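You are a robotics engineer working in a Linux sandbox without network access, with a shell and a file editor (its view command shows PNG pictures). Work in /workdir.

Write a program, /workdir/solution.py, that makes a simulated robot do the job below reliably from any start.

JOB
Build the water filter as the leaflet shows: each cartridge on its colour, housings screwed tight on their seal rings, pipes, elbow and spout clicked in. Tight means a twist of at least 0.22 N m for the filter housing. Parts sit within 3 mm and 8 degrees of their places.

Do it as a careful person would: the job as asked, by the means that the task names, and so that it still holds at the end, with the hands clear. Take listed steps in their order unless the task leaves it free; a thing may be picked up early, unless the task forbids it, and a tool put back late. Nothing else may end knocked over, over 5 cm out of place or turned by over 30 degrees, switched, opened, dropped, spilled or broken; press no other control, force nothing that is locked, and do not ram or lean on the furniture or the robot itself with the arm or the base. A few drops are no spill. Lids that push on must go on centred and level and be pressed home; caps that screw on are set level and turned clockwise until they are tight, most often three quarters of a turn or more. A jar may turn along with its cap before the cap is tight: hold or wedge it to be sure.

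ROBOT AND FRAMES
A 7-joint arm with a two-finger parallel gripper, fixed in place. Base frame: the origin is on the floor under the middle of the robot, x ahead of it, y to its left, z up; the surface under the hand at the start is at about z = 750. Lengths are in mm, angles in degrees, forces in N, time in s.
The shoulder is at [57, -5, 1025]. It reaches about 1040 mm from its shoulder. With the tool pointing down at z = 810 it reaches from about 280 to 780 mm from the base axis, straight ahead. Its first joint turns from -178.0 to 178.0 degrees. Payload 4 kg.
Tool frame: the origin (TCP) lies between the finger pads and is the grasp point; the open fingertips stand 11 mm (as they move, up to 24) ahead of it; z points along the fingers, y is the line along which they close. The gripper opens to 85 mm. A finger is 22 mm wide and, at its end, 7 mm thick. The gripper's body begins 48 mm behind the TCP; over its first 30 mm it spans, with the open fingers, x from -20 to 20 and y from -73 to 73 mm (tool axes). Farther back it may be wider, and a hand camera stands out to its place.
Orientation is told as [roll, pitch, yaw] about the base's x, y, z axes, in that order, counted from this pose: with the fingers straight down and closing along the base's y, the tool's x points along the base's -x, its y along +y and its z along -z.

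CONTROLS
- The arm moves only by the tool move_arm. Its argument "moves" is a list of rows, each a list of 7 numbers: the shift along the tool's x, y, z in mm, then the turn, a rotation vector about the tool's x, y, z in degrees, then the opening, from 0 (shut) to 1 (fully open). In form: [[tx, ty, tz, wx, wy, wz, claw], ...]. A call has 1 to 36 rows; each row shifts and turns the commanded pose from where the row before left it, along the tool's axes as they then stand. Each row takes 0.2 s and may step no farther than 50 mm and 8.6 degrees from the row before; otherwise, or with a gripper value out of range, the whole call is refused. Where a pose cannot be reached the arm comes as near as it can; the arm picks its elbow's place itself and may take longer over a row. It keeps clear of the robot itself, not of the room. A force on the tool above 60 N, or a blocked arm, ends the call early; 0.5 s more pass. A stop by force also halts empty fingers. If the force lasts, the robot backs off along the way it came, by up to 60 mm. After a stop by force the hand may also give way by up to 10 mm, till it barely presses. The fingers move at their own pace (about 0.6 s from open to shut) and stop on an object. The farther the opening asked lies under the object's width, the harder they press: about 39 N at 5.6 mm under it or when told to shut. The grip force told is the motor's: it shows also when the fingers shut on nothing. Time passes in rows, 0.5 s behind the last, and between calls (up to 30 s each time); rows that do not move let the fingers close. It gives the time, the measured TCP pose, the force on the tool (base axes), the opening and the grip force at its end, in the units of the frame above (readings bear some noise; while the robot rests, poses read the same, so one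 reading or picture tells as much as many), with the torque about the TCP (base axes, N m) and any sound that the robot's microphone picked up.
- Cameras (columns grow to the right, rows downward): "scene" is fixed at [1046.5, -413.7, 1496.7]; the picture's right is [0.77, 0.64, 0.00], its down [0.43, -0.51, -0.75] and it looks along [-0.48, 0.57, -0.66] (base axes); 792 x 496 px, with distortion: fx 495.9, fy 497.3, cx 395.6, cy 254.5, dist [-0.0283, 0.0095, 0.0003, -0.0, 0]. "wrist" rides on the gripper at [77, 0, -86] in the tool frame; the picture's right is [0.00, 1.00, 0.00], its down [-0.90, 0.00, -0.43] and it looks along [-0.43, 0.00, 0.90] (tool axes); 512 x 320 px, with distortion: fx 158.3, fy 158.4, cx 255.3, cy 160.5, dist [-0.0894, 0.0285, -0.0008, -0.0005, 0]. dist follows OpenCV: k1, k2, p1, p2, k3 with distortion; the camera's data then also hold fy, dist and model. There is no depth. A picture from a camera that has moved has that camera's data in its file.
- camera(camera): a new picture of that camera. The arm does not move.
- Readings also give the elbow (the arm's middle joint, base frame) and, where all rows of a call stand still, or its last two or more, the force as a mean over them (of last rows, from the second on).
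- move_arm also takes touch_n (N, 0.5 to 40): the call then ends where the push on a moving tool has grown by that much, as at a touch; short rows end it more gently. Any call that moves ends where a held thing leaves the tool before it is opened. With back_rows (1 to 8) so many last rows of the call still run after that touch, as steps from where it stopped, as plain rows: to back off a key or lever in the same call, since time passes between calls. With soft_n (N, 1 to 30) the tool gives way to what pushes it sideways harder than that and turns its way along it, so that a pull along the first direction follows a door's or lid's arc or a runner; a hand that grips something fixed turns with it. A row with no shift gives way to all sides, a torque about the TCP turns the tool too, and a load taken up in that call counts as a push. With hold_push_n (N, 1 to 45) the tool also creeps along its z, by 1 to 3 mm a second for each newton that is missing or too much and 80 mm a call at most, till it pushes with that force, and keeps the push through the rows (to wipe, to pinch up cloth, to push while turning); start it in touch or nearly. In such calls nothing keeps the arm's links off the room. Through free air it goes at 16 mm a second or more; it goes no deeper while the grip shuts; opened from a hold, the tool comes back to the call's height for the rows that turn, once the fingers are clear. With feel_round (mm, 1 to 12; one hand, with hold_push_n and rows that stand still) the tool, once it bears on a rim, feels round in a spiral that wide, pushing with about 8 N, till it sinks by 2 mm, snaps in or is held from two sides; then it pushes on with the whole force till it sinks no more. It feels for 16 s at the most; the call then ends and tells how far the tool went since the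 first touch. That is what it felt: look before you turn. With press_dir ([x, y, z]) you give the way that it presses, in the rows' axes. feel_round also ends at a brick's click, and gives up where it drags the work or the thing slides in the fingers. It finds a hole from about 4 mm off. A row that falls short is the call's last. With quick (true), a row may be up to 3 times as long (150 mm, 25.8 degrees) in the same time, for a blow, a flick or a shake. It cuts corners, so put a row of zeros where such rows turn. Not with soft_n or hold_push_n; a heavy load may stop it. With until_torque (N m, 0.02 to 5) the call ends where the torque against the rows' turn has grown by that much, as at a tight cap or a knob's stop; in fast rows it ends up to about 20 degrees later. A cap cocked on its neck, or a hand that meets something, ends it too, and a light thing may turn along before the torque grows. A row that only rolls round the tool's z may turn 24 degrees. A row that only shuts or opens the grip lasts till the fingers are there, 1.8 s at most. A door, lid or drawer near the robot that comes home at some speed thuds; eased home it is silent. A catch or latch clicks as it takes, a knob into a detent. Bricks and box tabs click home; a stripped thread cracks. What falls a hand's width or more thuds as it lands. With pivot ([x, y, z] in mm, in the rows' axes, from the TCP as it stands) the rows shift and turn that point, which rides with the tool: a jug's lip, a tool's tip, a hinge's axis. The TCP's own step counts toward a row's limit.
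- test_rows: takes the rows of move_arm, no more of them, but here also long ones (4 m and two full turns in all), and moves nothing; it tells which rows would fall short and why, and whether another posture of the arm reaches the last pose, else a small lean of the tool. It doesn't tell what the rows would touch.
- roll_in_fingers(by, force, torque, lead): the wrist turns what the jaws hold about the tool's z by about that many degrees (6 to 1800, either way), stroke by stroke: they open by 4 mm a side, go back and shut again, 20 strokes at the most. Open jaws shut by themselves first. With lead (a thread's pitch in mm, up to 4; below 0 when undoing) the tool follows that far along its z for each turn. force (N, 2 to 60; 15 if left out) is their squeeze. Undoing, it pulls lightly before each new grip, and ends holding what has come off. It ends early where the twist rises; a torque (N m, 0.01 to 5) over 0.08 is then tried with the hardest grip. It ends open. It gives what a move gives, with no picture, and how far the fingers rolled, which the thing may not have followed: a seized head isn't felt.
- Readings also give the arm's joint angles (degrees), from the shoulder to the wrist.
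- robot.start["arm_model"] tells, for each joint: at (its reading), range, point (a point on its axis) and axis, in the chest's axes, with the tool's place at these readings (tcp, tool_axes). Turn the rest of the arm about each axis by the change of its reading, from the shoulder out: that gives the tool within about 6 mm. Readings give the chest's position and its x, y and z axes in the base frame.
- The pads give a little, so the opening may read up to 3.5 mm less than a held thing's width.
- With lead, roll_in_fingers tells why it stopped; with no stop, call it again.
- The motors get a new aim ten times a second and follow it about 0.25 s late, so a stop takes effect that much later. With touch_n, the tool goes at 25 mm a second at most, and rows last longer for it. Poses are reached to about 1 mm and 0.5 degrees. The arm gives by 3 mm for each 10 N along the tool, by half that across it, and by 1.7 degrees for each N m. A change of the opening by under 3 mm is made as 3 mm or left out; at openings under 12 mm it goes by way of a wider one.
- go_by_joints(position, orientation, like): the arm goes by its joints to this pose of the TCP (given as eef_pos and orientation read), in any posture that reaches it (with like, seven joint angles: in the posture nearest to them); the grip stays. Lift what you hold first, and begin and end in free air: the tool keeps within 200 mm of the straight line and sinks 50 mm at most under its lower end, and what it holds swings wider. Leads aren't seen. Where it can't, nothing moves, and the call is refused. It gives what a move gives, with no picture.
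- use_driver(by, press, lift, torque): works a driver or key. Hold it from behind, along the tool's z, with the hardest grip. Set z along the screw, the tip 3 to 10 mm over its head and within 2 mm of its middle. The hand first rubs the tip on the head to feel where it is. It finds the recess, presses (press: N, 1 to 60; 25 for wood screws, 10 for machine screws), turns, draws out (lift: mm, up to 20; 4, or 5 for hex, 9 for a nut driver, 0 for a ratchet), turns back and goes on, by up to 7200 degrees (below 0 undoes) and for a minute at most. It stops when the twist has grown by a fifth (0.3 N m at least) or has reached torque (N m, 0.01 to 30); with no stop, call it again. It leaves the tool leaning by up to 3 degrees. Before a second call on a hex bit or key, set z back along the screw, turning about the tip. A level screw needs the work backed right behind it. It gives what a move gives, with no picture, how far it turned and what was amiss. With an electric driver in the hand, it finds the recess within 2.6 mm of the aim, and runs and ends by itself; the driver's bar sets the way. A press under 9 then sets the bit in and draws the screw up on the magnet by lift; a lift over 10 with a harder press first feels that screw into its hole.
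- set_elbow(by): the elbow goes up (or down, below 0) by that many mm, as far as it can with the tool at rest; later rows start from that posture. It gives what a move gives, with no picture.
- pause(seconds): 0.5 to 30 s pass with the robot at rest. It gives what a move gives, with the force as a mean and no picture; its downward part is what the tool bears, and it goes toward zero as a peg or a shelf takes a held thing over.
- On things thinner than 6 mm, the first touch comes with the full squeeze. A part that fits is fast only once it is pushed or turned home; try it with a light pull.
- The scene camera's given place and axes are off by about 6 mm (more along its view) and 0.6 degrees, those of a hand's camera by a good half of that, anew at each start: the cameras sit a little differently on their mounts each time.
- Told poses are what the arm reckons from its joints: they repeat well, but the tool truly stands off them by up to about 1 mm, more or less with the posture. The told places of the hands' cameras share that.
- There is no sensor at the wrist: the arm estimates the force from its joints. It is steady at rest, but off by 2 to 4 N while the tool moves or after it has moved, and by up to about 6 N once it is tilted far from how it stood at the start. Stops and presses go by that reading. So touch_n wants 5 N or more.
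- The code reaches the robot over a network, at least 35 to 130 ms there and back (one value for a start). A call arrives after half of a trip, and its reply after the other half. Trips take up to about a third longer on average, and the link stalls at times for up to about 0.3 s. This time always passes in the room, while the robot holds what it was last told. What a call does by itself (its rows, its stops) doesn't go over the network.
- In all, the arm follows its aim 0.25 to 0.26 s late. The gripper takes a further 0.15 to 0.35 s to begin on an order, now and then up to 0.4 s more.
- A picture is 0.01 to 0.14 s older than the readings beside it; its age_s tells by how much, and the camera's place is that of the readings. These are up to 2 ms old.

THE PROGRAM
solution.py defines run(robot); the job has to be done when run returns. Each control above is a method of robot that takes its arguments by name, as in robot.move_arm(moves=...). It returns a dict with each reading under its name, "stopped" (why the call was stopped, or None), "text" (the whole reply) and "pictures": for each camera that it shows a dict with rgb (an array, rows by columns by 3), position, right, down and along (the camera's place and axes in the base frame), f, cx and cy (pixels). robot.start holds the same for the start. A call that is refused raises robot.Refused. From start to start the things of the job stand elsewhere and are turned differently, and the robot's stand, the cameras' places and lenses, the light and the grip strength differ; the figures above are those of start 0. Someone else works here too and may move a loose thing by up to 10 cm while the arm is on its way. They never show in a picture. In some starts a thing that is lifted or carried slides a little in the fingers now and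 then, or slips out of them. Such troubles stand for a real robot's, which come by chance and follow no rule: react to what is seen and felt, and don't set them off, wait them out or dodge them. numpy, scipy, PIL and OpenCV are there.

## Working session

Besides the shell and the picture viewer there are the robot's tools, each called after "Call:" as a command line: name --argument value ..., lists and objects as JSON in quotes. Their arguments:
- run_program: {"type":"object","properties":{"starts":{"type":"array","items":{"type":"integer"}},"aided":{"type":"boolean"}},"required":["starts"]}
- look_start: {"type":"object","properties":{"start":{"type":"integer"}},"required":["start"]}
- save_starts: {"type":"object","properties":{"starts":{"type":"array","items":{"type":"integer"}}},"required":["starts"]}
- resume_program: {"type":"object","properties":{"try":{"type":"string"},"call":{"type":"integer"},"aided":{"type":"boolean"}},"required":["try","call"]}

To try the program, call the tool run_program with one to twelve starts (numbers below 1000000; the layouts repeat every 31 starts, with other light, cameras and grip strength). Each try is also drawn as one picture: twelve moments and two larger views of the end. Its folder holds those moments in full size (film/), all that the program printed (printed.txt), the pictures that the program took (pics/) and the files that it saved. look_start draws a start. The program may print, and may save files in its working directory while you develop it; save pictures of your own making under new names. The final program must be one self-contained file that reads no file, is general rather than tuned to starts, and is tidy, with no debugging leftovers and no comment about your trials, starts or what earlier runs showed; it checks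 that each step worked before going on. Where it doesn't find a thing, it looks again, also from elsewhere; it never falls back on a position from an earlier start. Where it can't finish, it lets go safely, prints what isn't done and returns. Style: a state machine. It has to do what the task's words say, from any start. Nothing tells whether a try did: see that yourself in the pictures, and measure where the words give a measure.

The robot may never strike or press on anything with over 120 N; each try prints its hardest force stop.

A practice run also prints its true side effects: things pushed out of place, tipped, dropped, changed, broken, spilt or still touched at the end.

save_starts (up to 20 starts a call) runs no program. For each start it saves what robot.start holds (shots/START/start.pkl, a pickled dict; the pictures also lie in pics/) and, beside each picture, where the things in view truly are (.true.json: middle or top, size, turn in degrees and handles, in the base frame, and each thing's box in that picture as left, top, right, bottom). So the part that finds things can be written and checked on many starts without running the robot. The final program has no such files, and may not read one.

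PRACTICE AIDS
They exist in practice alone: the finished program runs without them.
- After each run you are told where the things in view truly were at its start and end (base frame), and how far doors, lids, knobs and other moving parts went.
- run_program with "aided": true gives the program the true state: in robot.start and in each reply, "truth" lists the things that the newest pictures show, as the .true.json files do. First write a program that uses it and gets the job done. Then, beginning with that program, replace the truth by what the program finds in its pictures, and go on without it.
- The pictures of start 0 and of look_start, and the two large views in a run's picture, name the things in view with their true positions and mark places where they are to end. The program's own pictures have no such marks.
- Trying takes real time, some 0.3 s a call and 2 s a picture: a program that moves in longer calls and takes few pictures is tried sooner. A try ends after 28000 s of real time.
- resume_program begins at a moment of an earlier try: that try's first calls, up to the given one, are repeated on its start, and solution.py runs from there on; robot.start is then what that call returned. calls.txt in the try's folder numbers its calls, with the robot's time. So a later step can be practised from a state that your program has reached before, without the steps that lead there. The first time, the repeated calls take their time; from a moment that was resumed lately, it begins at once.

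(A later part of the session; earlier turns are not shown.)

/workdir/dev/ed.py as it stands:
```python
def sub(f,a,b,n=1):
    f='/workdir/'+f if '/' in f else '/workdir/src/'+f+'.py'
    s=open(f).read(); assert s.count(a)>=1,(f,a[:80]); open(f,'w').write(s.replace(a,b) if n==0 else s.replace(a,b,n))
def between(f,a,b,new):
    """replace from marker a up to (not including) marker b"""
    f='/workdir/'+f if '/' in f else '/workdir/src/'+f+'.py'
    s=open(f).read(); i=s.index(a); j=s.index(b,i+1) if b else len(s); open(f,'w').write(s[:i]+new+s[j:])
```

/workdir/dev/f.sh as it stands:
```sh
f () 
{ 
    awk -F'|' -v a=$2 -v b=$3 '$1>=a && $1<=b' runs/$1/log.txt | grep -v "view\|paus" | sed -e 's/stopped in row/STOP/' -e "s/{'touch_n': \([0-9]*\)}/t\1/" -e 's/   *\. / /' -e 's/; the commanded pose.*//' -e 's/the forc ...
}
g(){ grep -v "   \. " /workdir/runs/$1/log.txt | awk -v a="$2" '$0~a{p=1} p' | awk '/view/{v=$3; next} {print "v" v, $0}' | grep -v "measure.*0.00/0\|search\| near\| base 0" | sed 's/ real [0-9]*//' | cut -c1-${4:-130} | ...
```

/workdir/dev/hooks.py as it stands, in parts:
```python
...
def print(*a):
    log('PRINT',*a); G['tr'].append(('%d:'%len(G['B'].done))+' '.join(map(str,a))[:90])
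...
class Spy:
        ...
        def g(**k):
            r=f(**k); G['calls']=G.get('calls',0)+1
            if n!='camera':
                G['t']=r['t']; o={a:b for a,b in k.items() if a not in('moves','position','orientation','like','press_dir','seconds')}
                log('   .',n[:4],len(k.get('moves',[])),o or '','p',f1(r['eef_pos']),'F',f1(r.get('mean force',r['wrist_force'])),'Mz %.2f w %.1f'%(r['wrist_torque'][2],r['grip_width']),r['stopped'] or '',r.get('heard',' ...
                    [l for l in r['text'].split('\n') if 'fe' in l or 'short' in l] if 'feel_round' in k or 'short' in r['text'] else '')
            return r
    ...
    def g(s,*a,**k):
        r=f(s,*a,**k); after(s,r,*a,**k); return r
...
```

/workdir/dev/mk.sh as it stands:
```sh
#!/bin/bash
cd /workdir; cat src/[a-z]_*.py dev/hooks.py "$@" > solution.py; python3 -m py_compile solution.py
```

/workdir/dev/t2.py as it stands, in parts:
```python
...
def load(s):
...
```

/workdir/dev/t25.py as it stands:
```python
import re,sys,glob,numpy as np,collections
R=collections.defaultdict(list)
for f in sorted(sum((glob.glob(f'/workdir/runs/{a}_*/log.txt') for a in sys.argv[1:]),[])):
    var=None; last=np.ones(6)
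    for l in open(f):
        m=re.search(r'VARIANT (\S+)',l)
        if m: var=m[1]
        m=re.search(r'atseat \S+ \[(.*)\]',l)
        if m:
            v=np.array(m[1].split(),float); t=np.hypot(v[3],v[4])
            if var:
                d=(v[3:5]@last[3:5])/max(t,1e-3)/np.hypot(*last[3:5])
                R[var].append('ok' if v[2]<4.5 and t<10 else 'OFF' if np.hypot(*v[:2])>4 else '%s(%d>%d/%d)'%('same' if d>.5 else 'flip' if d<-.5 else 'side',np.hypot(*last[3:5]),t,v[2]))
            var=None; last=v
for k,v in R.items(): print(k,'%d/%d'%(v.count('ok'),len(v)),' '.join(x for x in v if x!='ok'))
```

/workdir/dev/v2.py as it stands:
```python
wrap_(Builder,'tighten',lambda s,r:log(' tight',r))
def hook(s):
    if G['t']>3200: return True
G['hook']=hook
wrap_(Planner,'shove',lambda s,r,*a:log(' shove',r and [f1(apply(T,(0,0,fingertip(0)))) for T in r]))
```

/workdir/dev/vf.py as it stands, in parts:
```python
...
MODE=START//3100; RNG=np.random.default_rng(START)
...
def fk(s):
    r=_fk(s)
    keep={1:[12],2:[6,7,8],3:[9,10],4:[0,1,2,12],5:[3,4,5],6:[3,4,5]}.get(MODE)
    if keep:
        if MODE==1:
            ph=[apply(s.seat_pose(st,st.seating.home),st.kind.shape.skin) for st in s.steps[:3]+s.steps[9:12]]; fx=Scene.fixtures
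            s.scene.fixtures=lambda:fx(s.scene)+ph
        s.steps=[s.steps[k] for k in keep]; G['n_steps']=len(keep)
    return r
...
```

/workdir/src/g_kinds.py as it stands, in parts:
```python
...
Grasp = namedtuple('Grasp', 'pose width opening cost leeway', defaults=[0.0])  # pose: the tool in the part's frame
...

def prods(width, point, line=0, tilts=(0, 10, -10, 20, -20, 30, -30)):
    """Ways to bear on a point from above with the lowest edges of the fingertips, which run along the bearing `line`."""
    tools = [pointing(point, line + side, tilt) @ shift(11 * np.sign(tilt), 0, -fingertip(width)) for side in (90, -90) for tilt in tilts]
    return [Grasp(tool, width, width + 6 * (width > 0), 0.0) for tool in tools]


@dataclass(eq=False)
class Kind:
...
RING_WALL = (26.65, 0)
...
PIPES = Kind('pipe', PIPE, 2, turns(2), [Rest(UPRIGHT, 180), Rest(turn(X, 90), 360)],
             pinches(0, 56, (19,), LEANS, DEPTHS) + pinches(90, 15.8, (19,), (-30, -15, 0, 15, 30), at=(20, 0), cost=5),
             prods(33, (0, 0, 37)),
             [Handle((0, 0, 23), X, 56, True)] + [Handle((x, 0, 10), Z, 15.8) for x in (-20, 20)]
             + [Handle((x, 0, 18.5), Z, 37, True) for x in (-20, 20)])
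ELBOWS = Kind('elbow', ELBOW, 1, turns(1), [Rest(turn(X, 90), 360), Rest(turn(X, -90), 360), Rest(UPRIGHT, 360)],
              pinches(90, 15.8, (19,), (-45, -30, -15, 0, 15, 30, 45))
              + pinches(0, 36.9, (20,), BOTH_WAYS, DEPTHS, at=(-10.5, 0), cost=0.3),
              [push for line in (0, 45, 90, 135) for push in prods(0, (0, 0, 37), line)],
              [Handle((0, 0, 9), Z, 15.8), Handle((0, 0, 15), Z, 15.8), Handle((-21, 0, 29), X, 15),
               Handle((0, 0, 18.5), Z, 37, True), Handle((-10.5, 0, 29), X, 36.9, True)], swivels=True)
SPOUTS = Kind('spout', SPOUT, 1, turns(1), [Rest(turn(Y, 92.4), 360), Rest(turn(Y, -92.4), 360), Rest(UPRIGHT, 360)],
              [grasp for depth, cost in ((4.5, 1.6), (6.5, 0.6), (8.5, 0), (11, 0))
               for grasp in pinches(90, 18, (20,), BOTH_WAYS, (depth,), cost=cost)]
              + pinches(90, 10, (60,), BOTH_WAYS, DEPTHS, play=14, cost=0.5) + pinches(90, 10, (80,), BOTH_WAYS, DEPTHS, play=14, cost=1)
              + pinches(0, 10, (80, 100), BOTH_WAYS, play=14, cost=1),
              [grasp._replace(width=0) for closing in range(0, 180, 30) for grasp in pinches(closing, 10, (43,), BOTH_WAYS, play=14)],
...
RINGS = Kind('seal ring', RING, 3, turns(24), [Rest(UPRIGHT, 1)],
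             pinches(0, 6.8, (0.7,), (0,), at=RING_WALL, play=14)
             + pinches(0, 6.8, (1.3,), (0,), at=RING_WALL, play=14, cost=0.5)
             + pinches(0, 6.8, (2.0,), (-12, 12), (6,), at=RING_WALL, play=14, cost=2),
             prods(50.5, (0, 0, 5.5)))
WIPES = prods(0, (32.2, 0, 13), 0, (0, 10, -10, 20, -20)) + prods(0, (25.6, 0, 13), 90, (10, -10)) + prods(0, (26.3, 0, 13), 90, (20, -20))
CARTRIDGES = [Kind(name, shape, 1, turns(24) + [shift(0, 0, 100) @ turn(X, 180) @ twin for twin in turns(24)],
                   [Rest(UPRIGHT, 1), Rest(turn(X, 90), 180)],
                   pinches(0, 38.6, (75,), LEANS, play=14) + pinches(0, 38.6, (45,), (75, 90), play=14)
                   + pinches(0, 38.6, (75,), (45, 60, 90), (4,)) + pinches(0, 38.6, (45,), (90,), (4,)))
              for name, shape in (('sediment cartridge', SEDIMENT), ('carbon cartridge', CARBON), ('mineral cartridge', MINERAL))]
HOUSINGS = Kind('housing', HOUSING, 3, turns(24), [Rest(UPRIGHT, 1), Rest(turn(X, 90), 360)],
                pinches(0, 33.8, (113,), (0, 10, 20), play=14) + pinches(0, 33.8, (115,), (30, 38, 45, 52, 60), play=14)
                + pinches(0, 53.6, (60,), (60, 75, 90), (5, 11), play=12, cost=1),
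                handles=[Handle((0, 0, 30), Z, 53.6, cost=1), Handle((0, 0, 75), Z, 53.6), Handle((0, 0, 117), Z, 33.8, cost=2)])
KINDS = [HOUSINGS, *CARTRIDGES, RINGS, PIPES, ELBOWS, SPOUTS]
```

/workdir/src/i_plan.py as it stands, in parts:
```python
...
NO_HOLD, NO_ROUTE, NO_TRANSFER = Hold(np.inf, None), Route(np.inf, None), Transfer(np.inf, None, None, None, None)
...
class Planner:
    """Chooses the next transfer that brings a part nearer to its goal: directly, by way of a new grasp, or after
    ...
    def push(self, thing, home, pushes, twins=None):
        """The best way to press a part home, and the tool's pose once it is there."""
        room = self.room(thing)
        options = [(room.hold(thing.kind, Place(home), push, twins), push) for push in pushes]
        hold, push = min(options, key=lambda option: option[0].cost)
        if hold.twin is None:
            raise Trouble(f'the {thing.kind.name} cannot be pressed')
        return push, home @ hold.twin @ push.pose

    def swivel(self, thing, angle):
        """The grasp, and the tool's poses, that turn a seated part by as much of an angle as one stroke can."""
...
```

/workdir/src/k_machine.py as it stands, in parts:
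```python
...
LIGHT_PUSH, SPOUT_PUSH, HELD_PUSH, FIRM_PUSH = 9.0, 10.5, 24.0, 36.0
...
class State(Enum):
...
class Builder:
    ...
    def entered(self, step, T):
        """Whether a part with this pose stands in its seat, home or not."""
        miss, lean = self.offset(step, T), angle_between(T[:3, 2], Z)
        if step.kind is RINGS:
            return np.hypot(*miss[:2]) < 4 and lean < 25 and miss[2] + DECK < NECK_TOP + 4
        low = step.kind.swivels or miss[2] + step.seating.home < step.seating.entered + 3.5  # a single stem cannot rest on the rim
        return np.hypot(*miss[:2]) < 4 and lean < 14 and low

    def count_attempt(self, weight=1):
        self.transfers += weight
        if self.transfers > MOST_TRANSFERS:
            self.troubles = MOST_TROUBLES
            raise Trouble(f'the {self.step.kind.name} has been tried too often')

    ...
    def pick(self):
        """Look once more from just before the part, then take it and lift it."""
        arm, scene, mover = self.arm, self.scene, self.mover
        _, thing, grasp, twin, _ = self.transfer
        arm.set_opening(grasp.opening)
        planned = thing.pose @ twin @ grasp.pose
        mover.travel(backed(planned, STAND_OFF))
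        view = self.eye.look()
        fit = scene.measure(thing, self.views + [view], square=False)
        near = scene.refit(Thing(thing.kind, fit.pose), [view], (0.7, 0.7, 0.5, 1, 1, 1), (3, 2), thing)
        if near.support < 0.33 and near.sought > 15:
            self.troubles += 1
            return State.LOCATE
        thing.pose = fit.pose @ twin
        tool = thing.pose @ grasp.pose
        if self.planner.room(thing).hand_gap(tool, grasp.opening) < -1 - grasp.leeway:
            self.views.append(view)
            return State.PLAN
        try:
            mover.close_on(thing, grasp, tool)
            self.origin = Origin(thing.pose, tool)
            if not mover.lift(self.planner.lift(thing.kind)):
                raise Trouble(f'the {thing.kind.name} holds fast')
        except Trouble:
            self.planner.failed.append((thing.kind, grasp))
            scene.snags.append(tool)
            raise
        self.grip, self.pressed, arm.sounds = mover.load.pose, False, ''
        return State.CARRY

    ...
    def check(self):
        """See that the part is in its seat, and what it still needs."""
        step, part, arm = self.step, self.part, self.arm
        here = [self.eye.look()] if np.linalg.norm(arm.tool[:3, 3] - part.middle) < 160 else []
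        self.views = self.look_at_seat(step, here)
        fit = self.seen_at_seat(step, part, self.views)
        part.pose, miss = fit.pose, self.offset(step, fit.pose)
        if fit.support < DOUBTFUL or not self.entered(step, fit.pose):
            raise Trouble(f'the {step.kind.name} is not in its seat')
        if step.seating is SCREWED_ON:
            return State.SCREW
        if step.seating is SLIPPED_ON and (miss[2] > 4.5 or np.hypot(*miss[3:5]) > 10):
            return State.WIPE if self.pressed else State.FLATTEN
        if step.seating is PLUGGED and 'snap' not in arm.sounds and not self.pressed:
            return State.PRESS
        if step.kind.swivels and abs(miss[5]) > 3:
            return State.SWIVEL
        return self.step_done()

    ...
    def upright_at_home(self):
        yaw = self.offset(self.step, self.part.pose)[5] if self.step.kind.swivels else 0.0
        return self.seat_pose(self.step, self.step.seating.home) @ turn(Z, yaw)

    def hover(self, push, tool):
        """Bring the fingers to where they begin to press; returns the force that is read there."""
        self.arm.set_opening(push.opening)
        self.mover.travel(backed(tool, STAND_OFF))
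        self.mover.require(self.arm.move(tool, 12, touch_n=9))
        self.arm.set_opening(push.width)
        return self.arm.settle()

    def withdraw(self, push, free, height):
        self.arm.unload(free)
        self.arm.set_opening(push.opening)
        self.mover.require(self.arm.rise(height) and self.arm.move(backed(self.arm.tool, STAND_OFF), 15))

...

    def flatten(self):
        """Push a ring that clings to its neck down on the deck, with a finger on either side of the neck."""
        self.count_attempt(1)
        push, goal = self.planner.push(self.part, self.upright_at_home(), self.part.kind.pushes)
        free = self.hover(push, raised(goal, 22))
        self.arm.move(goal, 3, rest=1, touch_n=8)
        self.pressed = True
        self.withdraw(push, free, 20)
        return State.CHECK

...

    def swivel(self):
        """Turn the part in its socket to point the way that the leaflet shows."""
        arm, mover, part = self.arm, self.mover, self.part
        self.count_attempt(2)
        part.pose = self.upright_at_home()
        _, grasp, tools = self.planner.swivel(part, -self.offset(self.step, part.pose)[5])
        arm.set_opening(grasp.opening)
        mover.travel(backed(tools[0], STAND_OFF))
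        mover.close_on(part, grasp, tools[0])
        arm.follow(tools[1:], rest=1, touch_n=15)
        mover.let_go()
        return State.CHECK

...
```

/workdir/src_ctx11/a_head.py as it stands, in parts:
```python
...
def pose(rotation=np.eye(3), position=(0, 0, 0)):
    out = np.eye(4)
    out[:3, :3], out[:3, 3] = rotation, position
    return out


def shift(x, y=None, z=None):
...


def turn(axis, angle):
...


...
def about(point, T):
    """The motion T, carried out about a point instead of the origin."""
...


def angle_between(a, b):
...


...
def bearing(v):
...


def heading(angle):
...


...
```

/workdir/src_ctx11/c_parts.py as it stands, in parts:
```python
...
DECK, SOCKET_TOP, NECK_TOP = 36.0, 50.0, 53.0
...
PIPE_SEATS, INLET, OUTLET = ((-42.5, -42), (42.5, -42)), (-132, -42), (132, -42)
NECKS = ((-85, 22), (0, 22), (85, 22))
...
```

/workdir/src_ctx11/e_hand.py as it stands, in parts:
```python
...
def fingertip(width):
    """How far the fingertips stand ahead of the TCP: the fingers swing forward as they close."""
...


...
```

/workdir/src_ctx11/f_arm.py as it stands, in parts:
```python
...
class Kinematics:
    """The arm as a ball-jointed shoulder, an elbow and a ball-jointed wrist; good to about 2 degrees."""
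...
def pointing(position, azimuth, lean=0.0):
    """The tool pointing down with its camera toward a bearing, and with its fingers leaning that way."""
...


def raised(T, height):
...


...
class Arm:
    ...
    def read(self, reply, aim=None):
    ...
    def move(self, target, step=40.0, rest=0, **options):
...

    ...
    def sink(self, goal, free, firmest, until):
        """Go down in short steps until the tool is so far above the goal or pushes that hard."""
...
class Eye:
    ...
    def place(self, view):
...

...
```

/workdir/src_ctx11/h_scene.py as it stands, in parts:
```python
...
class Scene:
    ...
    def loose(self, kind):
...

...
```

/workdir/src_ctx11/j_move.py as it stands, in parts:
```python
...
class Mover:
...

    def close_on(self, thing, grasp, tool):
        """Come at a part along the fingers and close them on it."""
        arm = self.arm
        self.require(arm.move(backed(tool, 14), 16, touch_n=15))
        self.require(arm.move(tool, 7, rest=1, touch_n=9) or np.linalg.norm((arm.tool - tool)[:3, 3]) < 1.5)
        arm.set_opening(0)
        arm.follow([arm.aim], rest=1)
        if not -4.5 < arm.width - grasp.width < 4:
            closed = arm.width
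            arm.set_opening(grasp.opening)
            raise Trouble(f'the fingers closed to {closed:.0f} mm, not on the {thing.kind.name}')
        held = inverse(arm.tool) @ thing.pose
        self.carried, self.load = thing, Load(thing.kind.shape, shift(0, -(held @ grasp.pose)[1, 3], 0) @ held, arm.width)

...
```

```bash
cd /workdir; python3 dev/t25.py 029 | cut -c1-700; for s in 15603 15637 15653 15683 15705 15739; do echo $s $(grep -v '   \. ' runs/029_start$s/log.txt | grep "VARIANT\|atseat\|PRINT" | sed -e 's/^[0-9|]* *//' -e 's/VARIANT //' -e 's/ lean [0-9]*//' -e 's/PRINT \([A-Z]*\).*/!\1/' | awk '/atseat/{printf "%s ", ($5<4.5?"ok":"H" int($5)); next}{printf "%s ",$0}' | cut -c1-420); done
```

```text
rock6 6/10 side(1>24/11) side(1>17/11) flip(1>12/8) side(5>3/5)
gentle 15/37 same(18>24/12) side(16>14/10) flip(23>22/11) same(6>9/8) same(17>11/7) same(22>25/13) side(14>14/8) same(12>14/7) same(5>10/8) same(4>13/7) flip(11>14/11) side(10>11/4) flip(8>12/5) flip(17>19/9) same(20>13/8) side(17>12/9) same(19>13/8) side(15>13/9) same(21>18/8) same(18>12/7) same(11>12/8) same(2>10/11)
flat-along 17/46 side(14>18/8) same(10>7/8) same(5>6/8) same(9>9/7) same(9>5/8) side(6>17/6) same(11>8/7) side(9>16/5) same(14>8/8) same(4>14/6) same(5>5/8) same(10>9/6) same(6>4/8) same(13>5/8) same(8>11/7) flip(14>10/7) same(6>10/9) same(7>10/9) side(11>11/8) same(10>11/10) same(11>8/8) side(12>14/9) same(12>4/4) side(3>4/7) same(4>5/5) flip(2>11/8) same(12>2/8) side(11>2/5) flip(10>2/5)
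parallel 21/30 flip(22>22/11) same(9>9/7) same(8>9/6) side(8>4/10) side(9>15/6) same(10>6/8) same(11>10/10) same(4>4/6) side(2>11/9)
par-gentle 18/29 flip(22>21/9) same(7>5/8) same(5>6/7) same(14>5/8) same(15>6/7) same(10>7/9) same(11>11/10) flip(20>19/9) flip(24>14/9) flip(21>19/10) same(5>2/5)
dip6 3/6 same(8>12/7) flip(1>17/10) side(1>21/11)
rock3 3/6 same(3>10/8) same(1>11/9) side(2>15/10)
15603 rock6 ok !LOCATE H11 parallel ok !LOCATE dip6 ok !LOCATE rock3 H8 flat-along H8 par-gentle H8 flat-along H8 gentle H8 flat-along H7 parallel H7 flat-along H8 par-gentle H7 flat-along H6 gentle H7 flat-along H7 parallel H6 flat-along H5 !FLATTEN !N
15637 rock3 H9 flat-along ok H11 par-gentle ok !LOCATE rock6 ok ok !CHECK H12 flat-along ok !LOCATE dip6 H7 gentle H7 flat-along H8 parallel H10 flat-along H6 par-gentle H8 flat-along H8 gentle H8 flat-along H6 parallel H6 par-gentle H7 flat-along H8 gentle H7 flat-along H8 !FLATTEN !N
15653 dip6 ok !LOCATE rock3 ok !LOCATE H5 flat-along H7 gentle H11 flat-along H7 parallel H8 flat-along H9 par-gentle H9 flat-along H9 gentle H4 flat-along H8 parallel H10 flat-along H10 par-gentle H10 flat-along H8 gentle H5 !FLATTEN !N
15683 dip6 H10 gentle H9 flat-along ok ok ok ok ok ok ok ok H9 parallel ok H10 par-gentle ok H9 gentle ok ok ok H9 parallel ok ok ok H10 par-gentle H10 gentle H8 flat-along ok ok ok ok ok H9 parallel ok ok H10 par-gentle ok ok ok ok ok
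15705 rock6 H8 flat-along ok !LOCATE H10 parallel ok ok ok ok ok ok ok ok dip6 H11 par-gentle ok H9 gentle ok ok H10 parallel ok ok H10 par-gentle ok ok ok rock3 H10 gentle H9 flat-along ok ok ok ok ok ok !LOCATE rock6 ok ok
15739 rock3 ok H12 gentle H8 gentle H7 flat-along H9 parallel ok H11 par-gentle ok !LOCATE rock6 ok !LOCATE H11 flat-along H4 gentle ok !LOCATE ok rock6 H5 flat-along H7 parallel H6 flat-along H5 par-gentle H5 flat-along H8 gentle H8 flat-along H8 parallel H9 flat-along H5 gentle H11 flat-along H5 !FLATTEN !N
```

```bash
cd /workdir; python3 - <<'E'
p='/workdir/dev/t25.py'; s=open(p).read()
s=s.replace("    var=None; last=np.ones(6)","    if 'tried too' in open(f).read(): continue\n    var=None; last=np.ones(6)")
s=s.replace("R[var].append(","R[var+(' hooked' if np.hypot(*last[3:5])>=15 else ' cling')].append(").replace("for k,v in R.items()","for k,v in sorted(R.items())")
open(p,'w').write(s)
E
python3 dev/t25.py 028 029 | cut -c1-300
```

```text
dip6 cling 0/2 flip(1>17/10) side(1>21/11)
dip6 hooked 1/1 
flat-along cling 15/16 side(14>18/8)
gentle cling 5/6 side(14>14/8)
gentle hooked 22/35 same(23>13/14) side(21>14/10) same(21>22/11) flip(16>10/9) same(18>24/12) side(16>14/10) flip(23>22/11) same(22>25/13) flip(17>19/9) same(20>13/8) side(17>12/9) same(19>13/8) side(15>13/9)
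old cling 13/18 flip(14>16/9) flip(13>13/10) side(13>12/10) side(12>14/8) side(14>12/10)
old hooked 10/18 OFF flip(22>11/7) flip(22>22/11) OFF side(20>12/9) side(15>15/10) same(19>13/6) side(17>13/10)
par-gentle cling 2/2 
par-gentle hooked 14/18 flip(22>21/9) flip(20>19/9) flip(24>14/9) flip(21>19/10)
parallel cling 2/2 
parallel hooked 17/18 flip(22>22/11)
rock3 cling 0/1 side(2>15/10)
rock3 hooked 1/1 
rock6 cling 3/6 side(1>24/11) side(1>17/11) flip(1>12/8)
```

```bash
cd /workdir
cat > /tmp/e.py <<'E'
exec(open('/workdir/dev/ed.py').read())
between('k_machine','    def flatten(self):','    def swivel(self):','''    def ring_push(self, pushes):
        """The direction in which the ring stands highest, the best of the pushes on that side, and the tool's pose at its end."""
        self.count_attempt(1.5)
        home, side = self.upright_at_home(), bearing(-self.part.pose[:3, 2])
        twins = [turn(Z, side + more - bearing(home[:3, 0])) for more in (0, 12, -12)]
        return heading(side), *self.planner.push(self.part, home, pushes, twins)

    def flatten(self):
        """Push a ring that clings to its neck down on the deck, with a finger on either side of the neck."""
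        _, push, goal = self.ring_push(STRADDLES)
        free = self.hover(push, raised(goal, 22))
        self.arm.move(goal, 3, rest=1, touch_n=10)
        self.pressed = True
        self.withdraw(push, free, 20)
        return State.CHECK

    def wipe(self):
        """Wipe a ring off the rim of its neck, outward and down; gently, unless the fingertips can lean as it does."""
        arm, (outward, push, goal) = self.arm, self.ring_push(WIPES)
        way = ((4, 12), (4, 6), (0.4, 4.5)) if goal[:3, 2] @ outward > 0.25 else ((2.8, 12), (2.8, 7.6), (0.4, 6.6))
        above, on_rim, outside = (shift(height * Z - inward * outward) @ goal for inward, height in way)
        free = self.hover(push, above)
        arm.move(on_rim, 3, rest=1, touch_n=9)
        arm.move(outside, 1, rest=1)
        arm.sink(goal, free, LIGHT_PUSH, -1)
        self.pressed = False
        self.withdraw(push, free, 15)
        return State.CHECK

''')
sub('k_machine',"State.WIPE if self.pressed else State.FLATTEN","State.WIPE if self.pressed or np.hypot(*miss[3:5]) > 15 else State.FLATTEN")
sub('k_machine',"lean < 25 and","lean < 30 and")
sub('i_plan',"key=lambda option: option[0].cost)","key=lambda option: option[0].cost + option[1].cost)")
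between('g_kinds',"def prods(","@dataclass",'''def prods(width, point, line=0, tilts=(0, 10, -10, 20, -20, 30, -30), play=0.0, cost=0.0):
    """Ways to bear on a point from above with the lowest edges of the fingertips, which run along the bearing `line`."""
    tools = [pointing(point, line + side, tilt) @ shift(11 * np.sign(tilt), 0, -fingertip(width)) for side in (90, -90) for tilt in tilts]
    return [Grasp(tool, width, width + play, cost) for tool in tools]


''')
sub('g_kinds',"prods(33, (0, 0, 37))","prods(33, (0, 0, 37), play=6)")
between('g_kinds',"at=RING_WALL, play=14, cost=2),","CARTRIDGES = ",'''at=RING_WALL, play=14, cost=2))
''')
sub('g_kinds',"KINDS = [HOUSINGS, *CARTRIDGES, RINGS, PIPES, ELBOWS, SPOUTS]\n",'''KINDS = [HOUSINGS, *CARTRIDGES, RINGS, PIPES, ELBOWS, SPOUTS]

# Ways to press on a ring that stands high on its +x side: round the neck, and outside the neck's rim.
STRADDLES = [push for line in (0, 30, -30, 60, -60, 90) for push in prods(49.5, (0, 0, 5), line, play=14.5, cost=abs(line) / 30)]
WIPES = ([Grasp(about((25.2, 0, 13), turn(Y, -lean)) @ push.pose, 0, 0, cost, 1.5)
          for lean, cost in ((18, 0), (12, 6)) for push in prods(0, (32.2, 0, 13), 0, [0])]
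         + prods(0, (32.2, 0, 13), 0, (0, 10, -10, 20, -20), cost=9)
         + prods(0, (25.6, 0, 13), 90, (10, -10), cost=9) + prods(0, (26.3, 0, 13), 90, (20, -20), cost=9))
''')
E
python3 /tmp/e.py; cat dev/ed.py; grep -n "RINGS = " -A5 src/g_kinds.py; dev/mk.sh dev/v2.py; cat > dev/t26.py <<'E'
# which ring pushes are chosen round each neck
exec(open('/workdir/dev/t2.py').read().split("if __name__=='__main__':\n  for")[0])
for s in map(int,sys.argv[1:]):
    sc=load(s); P=Planner(sc,Kinematics(pickle.load(open(f'shots/{s}/start.pkl','rb'))))
    for th,at in zip(sc.loose(PIPES)+sc.loose(ELBOWS),PIPE_SEATS+(INLET,)): th.pose=sc.base@shift(*at,38.3); th.mounted=True
    th=sc.loose(RINGS)[0]; t0=time.time()
    for at in NECKS:
        home=sc.base@shift(*at,DECK); o=''
        for side in range(0,360,30):
            tw=[turn(Z,side+m) for m in (0,12,-12)]
            for L in (WIPES,STRADDLES):
                try: p,g=P.push(th,home,L,tw); o+='%d/%d'%(p.cost,angle_between(g[:3,2],-Z))+(',' if L is WIPES else ' ')
                except Trouble: o+='NONE '
        print(s,int(np.hypot(*home[:2,3])),o)
    print('t',(time.time()-t0)/72)
E
(python3 dev/t26.py 1 5 & python3 dev/t26.py 24 3 ; wait) 2>&1 | cut -c1-200
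```

```text
def sub(f,a,b,n=1):
    f='/workdir/'+f if '/' in f else '/workdir/src/'+f+'.py'
    s=open(f).read(); assert s.count(a)>=1,(f,a[:80]); open(f,'w').write(s.replace(a,b) if n==0 else s.replace(a,b,n))
def between(f,a,b,new):
    """replace from marker a up to (not including) marker b"""
    f='/workdir/'+f if '/' in f else '/workdir/src/'+f+'.py'
    s=open(f).read(); i=s.index(a); j=s.index(b,i+1) if b else len(s); open(f,'w').write(s[:i]+new+s[j:])
121:RINGS = Kind('seal ring', RING, 3, turns(24), [Rest(UPRIGHT, 1)],
122-             pinches(0, 6.8, (0.7,), (0,), at=RING_WALL, play=14)
123-             + pinches(0, 6.8, (1.3,), (0,), at=RING_WALL, play=14, cost=0.5)
124-             + pinches(0, 6.8, (2.0,), (-12, 12), (6,), at=RING_WALL, play=14, cost=2))
125-CARTRIDGES = [Kind(name, shape, 1, turns(24) + [shift(0, 0, 100) @ turn(X, 180) @ twin for twin in turns(24)],
126-                   [Rest(UPRIGHT, 1), Rest(turn(X, 90), 180)],
24 707 9/9,0/0 9/9,0/0 9/9,0/0 9/9,0/0 9/9,0/0 9/9,0/0 9/9,0/0 9/10,0/0 9/10,0/0 9/10,0/0 9/10,0/0 9/9,0/0 
24 733 9/9,0/0 9/9,0/0 9/9,0/0 9/9,0/0 9/9,0/0 9/9,0/0 9/9,0/0 9/9,0/0 9/10,0/0 9/9,0/0 9/9,0/0 9/9,0/0 
24 768 9/9,0/9 9/9,0/9 9/9,0/9 9/9,0/10 9/9,0/9 9/9,0/9 9/9,0/9 9/9,0/9 9/9,0/9 9/10,0/10 9/9,0/9 9/9,0/9 
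t 0.69416101442443
3 662 9/9,0/0 9/9,0/0 9/9,0/0 9/9,0/0 9/9,0/0 9/9,0/0 9/9,0/0 9/10,0/0 9/10,0/0 9/10,0/0 9/10,0/0 9/9,0/0 
3 696 9/9,0/0 9/9,0/0 9/9,0/0 9/9,0/0 9/9,0/0 9/9,0/0 9/9,0/0 9/10,0/0 9/10,0/0 9/10,0/0 9/10,0/0 9/9,0/0 
3 738 9/9,0/0 9/9,0/0 9/9,0/0 9/9,0/0 9/9,0/0 9/9,0/0 9/9,0/0 9/10,0/0 9/9,0/0 9/9,0/0 9/9,0/0 9/9,0/0 
t 0.818356325229009
1 752 9/10,0/10 9/10,0/10 9/9,0/10 9/10,0/10 9/10,0/10 9/10,0/10 9/10,0/10 9/10,0/10 9/10,0/10 9/10,0/10 9/10,0/10 9/10,0/10 
1 727 9/10,0/0 9/9,0/0 9/9,0/0 9/9,0/0 9/9,0/0 9/10,0/0 9/10,0/0 9/10,0/0 9/10,0/0 9/10,0/0 9/10,0/0 9/10,0/0 
1 710 9/10,0/0 9/9,0/0 9/9,0/0 9/9,0/0 9/9,0/0 9/9,0/0 9/10,0/0 9/10,0/0 9/10,0/0 9/10,0/0 9/10,0/0 9/10,0/0 
t 0.6455914047029283
5 599 9/10,0/0 9/10,0/0 9/9,0/0 9/9,0/0 9/9,0/0 9/10,0/0 9/9,0/0 9/10,0/0 9/10,0/0 9/10,0/0 9/10,0/0 9/10,0/0 
5 607 9/9,0/0 9/9,0/0 9/9,0/0 9/9,0/0 9/9,0/0 9/10,0/0 9/9,0/0 9/10,0/0 9/10,0/0 9/10,0/0 9/10,0/0 9/9,0/0 
5 628 9/9,0/0 9/9,0/0 9/9,0/0 9/9,0/0 9/9,0/0 9/9,0/0 9/9,0/0 9/10,0/0 9/10,0/0 9/10,0/0 9/10,0/0 9/9,0/0 
t 0.9250015086597867
```

```bash
cd /workdir; cat > /tmp/e.py <<'E'
exec(open('/workdir/dev/ed.py').read())
between('g_kinds',"WIPES = ([","\n\n",'''WIPES = ([Grasp(about((25.2, 0, 16), turn(Y, -lean)) @ push.pose, 0, 0, cost, 1.0)
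          for lean, cost in ((18, 0), (12, 3)) for push in prods(0, (32.2, 0, 16), 0, [0])]
         + prods(0, (32.2, 0, 16), 0, (0, 10, -10, 20, -20), cost=6)
         + prods(0, (25.6, 0, 16), 90, (10, -10), cost=6) + prods(0, (26.3, 0, 16), 90, (20, -20), cost=6))''')
sub('k_machine',"((4, 12), (4, 6), (0.4, 4.5)) if goal[:3, 2] @ outward > 0.25 else ((2.8, 12), (2.8, 7.6), (0.4, 6.6))","((4, 9), (4, 3), (0.4, 1.5)) if goal[:3, 2] @ outward > 0.25 else ((2.8, 9), (2.8, 4.4), (0.4, 3.4))")
sub('k_machine',"        arm.sink(goal, free, LIGHT_PUSH, -1)\n","        arm.sink(goal, free, LIGHT_PUSH, -3)\n")
E
python3 /tmp/e.py; dev/mk.sh dev/v2.py; (python3 dev/t26.py 1 5 & python3 dev/t26.py 24 3 ; wait) 2>&1 | cut -c1-200; tail -12 src/g_kinds.py
```

```text
24 707 0/18,0/0 0/18,0/0 0/17,0/0 0/17,0/0 0/17,0/0 0/17,0/0 0/17,0/0 0/17,0/0 3/12,0/0 3/12,0/0 0/18,0/0 0/18,0/0 
24 733 0/18,0/0 0/18,0/0 0/17,0/0 0/17,0/0 0/17,0/0 0/17,0/0 0/17,0/0 3/11,0/0 6/0,0/0 6/0,0/0 3/12,0/0 0/18,0/0 
24 768 0/18,0/9 0/18,0/9 0/17,0/9 0/17,0/10 0/17,0/9 0/17,0/9 6/9,0/9 6/9,0/9 6/0,0/9 6/0,0/10 6/9,0/9 0/18,0/9 
t 0.62405307425393
3 662 0/17,0/0 0/17,0/0 0/17,0/0 0/17,0/0 0/17,0/0 0/17,0/0 0/17,0/0 0/18,0/0 0/18,0/0 0/18,0/0 0/18,0/0 0/18,0/0 
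3 696 0/18,0/0 0/17,0/0 0/17,0/0 0/17,0/0 0/17,0/0 0/17,0/0 0/17,0/0 0/18,0/0 3/12,0/0 0/18,0/0 0/18,0/0 0/18,0/0 
3 738 0/18,0/0 0/17,0/0 0/17,0/0 0/17,0/0 0/17,0/0 0/17,0/0 3/11,0/0 6/0,0/0 6/0,0/0 6/0,0/0 0/18,0/0 0/18,0/0 
t 0.665626777542962
1 752 0/18,0/10 6/0,0/10 6/0,0/10 6/0,0/10 6/0,0/10 0/17,0/10 0/17,0/10 0/18,0/10 0/18,0/10 0/18,0/10 0/18,0/10 0/18,0/10 
1 727 0/18,0/0 3/11,0/0 6/9,0/0 6/9,0/0 3/11,0/0 0/17,0/0 0/17,0/0 0/18,0/0 0/18,0/0 0/18,0/0 0/18,0/0 0/18,0/0 
1 710 0/18,0/0 0/17,0/0 3/11,0/0 3/11,0/0 3/11,0/0 0/17,0/0 0/18,0/0 0/18,0/0 0/18,0/0 0/18,0/0 0/18,0/0 0/18,0/0 
t 0.5550132261382209
5 599 0/17,0/0 0/17,0/0 0/17,0/0 0/17,0/0 0/17,0/0 0/17,0/0 0/17,0/0 0/18,0/0 0/18,0/0 0/18,0/0 0/18,0/0 0/18,0/0 
5 607 0/17,0/0 0/17,0/0 0/17,0/0 0/17,0/0 0/17,0/0 0/17,0/0 0/17,0/0 0/18,0/0 0/18,0/0 0/18,0/0 0/18,0/0 0/18,0/0 
5 628 0/17,0/0 0/17,0/0 0/17,0/0 0/17,0/0 0/17,0/0 0/17,0/0 0/17,0/0 0/18,0/0 0/18,0/0 0/18,0/0 0/18,0/0 0/18,0/0 
t 0.740694652001063
                + pinches(0, 53.6, (60,), (60, 75, 90), (5, 11), play=12, cost=1),
                handles=[Handle((0, 0, 30), Z, 53.6, cost=1), Handle((0, 0, 75), Z, 53.6), Handle((0, 0, 117), Z, 33.8, cost=2)])
KINDS = [HOUSINGS, *CARTRIDGES, RINGS, PIPES, ELBOWS, SPOUTS]

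# Ways to press on a ring that stands high on its +x side: round the neck, and outside the neck's rim.
STRADDLES = [push for line in (0, 30, -30, 60, -60, 90) for push in prods(49.5, (0, 0, 5), line, play=14.5, cost=abs(line) / 30)]
WIPES = ([Grasp(about((25.2, 0, 16), turn(Y, -lean)) @ push.pose, 0, 0, cost, 1.0)
          for lean, cost in ((18, 0), (12, 3)) for push in prods(0, (32.2, 0, 16), 0, [0])]
         + prods(0, (32.2, 0, 16), 0, (0, 10, -10, 20, -20), cost=6)
         + prods(0, (25.6, 0, 16), 90, (10, -10), cost=6) + prods(0, (26.3, 0, 16), 90, (20, -20), cost=6))
```

```bash
cd /workdir; . dev/f.sh; g 026_start214 "NEXT_STEP 12" 44 140 | grep -v "LOCATE\|PLAN 1\|NEXT_S\|SURVEY\|RECOVER"; grep -h "plan spout" runs/02[2-6]*/log.txt | awk '{print $4, $(NF-5), $(NF-4)}' | sort | uniq -c | sort -k3 | tr '\n' ';'
```

```text
v140 860|1247  measure spout 0.85/293 moved [-0.2 0.3 -2.7] at [888.5 210.3 757.7] up [-1.0, -0.01, -0.05]
v140 860|1247  plan spout park cost 24.2 w17 gc8.7 lean 28>28 r 914>626
v140 860|1247 PICK 12 spout
v141 866|1266  measure spout 0.83/512 moved [-1.0 -0.1 0.5] at [887.6 210.2 758.1] up [-1.0, -0.01, -0.05]
v141 871|1273 PRINT PICK: the fingers closed to 10 mm, not on the spout
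v153 911|1316  measure spout 0.92/296 moved [-0.2 -0.8 -0.1] at [884.5 207.8 758.2] up [-1.0, -0.02, -0.05]
v153 911|1316  plan spout park cost 24.8 w16 gc8.3 lean 41>41 r 903>576
v153 911|1316 PICK 12 spout
v154 917|1337  measure spout 0.84/439 moved [-0.7 0.9 0.3] at [883.8 208.7 758.4] up [-1.0, -0.04, -0.04]
v154 922|1344 PRINT PICK: the fingers closed to 10 mm, not on the spout
v166 962|1392  measure spout 0.92/317 moved [-0.3 -0.5 0.2] at [876.7 204.5 758.4] up [-1.0, -0.03, -0.05]
v166 962|1392  plan spout park cost 22.7 w10 gc5.9 lean 43>43 r 924>632
v166 962|1392 PICK 12 spout
v167 968|1413  measure spout 0.88/511 moved [0.1 -0.1 -0.3] at [876.9 204.3 758.1] up [-1.0, -0.03, -0.05]
v167 973|1420 CARRY 12 spout
v168 975|1422  inhand 0.74/164 loose 0.74   [-0.2 -0.1 -0.1 0.5 -0.1 -0.0]
v168 978|1437 SET_DOWN 12 spout
v169 980|1438  inhand 0.79/163 loose 0.79   [-0.0 0.7 -0.0 0.0 -0.0 0.5]
v171 997|1458  measure spout 0.78/327 moved [-0.6 1.1 0.7] at [149.0 663.1 758.0] up [-1.0, 0.02, -0.04]
v171 997|1458  plan spout seat yaw 89 cost 7.6 w18 gc0.1 lean 47>44 r 716>662
v171 997|1458 PICK 12 spout
v172 1002|1480  measure spout 0.75/489 moved [0.4 0.3 0.0] at [149.4 663.4 758.0] up [-1.0, 0.0, -0.04]
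v172 1007|1488 CARRY 12 spout
v173 1009|1489  inhand 0.47/92 loose 0.47   [-0.0 0.0 -0.0 0.0 0.0 0.0]
v173 1013|1507 SEAT 12 spout
v174 1015|1508  inhand 0.23/90 loose 0.38   [-0.0 0.0 -0.0 0.0 0.0 0.0]
v175 1018|1510  inhand 0.20/90 loose 0.46   [-0.0 0.0 -0.0 0.0 0.0 0.0]
v176 1029|1522  inhand 0.33/90 loose 0.47   [-0.0 0.0 -0.0 0.0 0.0 0.0]
v176 1045|1541 CHECK 12 spout
      3 seat w10 gc0.5;      2 seat w10 gc1.0;      1 seat w10 gc1.1;      2 park w10 gc1.4;      5 seat w10 gc1.6;      1 park w10 gc1.9;      1 seat w10 gc2.1;      4 park w10 gc2.7;      1 park w10 gc3.4;      2 park w10 gc5.4;      4 park w10 gc5.9;      1 park w10 gc6.9;      1 park w11 gc5.8;      1 park w13 gc7.1;      1 park w14 gc7.0;      1 park w14 gc8.3;      1 park w16 gc8.3;      2 park w17 gc10.2;      1 park w17 gc8.7;     10 seat w18 gc0.1;      9 seat w18 gc0.6;     15 seat w18 gc1.1;      1 seat w18 gc1.2;      3 park w18 gc1.4;      2 park w18 gc1.9;      3 park w18 gc2.1;      1 seat w18 gc2.7;      2 park w18 gc2.9;
```

```bash
cd /workdir; cat > /tmp/e.py <<'E'
exec(open('/workdir/dev/ed.py').read())
sub('j_move','''    def close_on(self, thing, grasp, tool):
        """Come at a part along the fingers and close them on it."""''','''    def close_on(self, thing, grasp, tool, thinnest=np.inf):
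        """Come at a part along the fingers and close them on it; `thinnest` admits a grip on a thinner stretch of it."""''')
sub('j_move',"if not -4.5 < arm.width - grasp.width < 4:","if not min(grasp.width, thinnest) - 4.5 < arm.width < grasp.width + 4:")
sub('k_machine',"        _, thing, grasp, twin, _ = self.transfer\n","        _, thing, grasp, twin, place = self.transfer\n")
sub('k_machine',"            mover.close_on(thing, grasp, tool)\n            self.origin","            mover.close_on(thing, grasp, tool, 11 if thing.kind is SPOUTS and not place.seat else np.inf)\n            self.origin")
sub('dev/vf.py',"6:[3,4,5]}","6:[3,4,5],7:[12]}")
sub('dev/vf.py',"if MODE==1:","if MODE in(1,7):")
open('/workdir/dev/vf.py','a').write('''if MODE==7:
    _pw=Planner.plan
    def pw(s,*a):
        if G.setdefault('shoves',0)<2: G['shoves']+=1; return NO_TRANSFER
        return _pw(s,*a)
    Planner.plan=pw
''')
E
python3 /tmp/e.py; dev/mk.sh dev/v2.py dev/vf.py; python3 -c "
for m,l in ((7,1),(7,28),(7,3),(2,7),(2,22),(3,12),(3,27),(4,8),(4,15),(4,23),(6,4),(6,17)): print(3100*m+l+31*2,end=', ')"
```

```text
21763, 21790, 21765, 6269, 6284, 9374, 9389, 12470, 12477, 12485, 18666, 18679, 
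```

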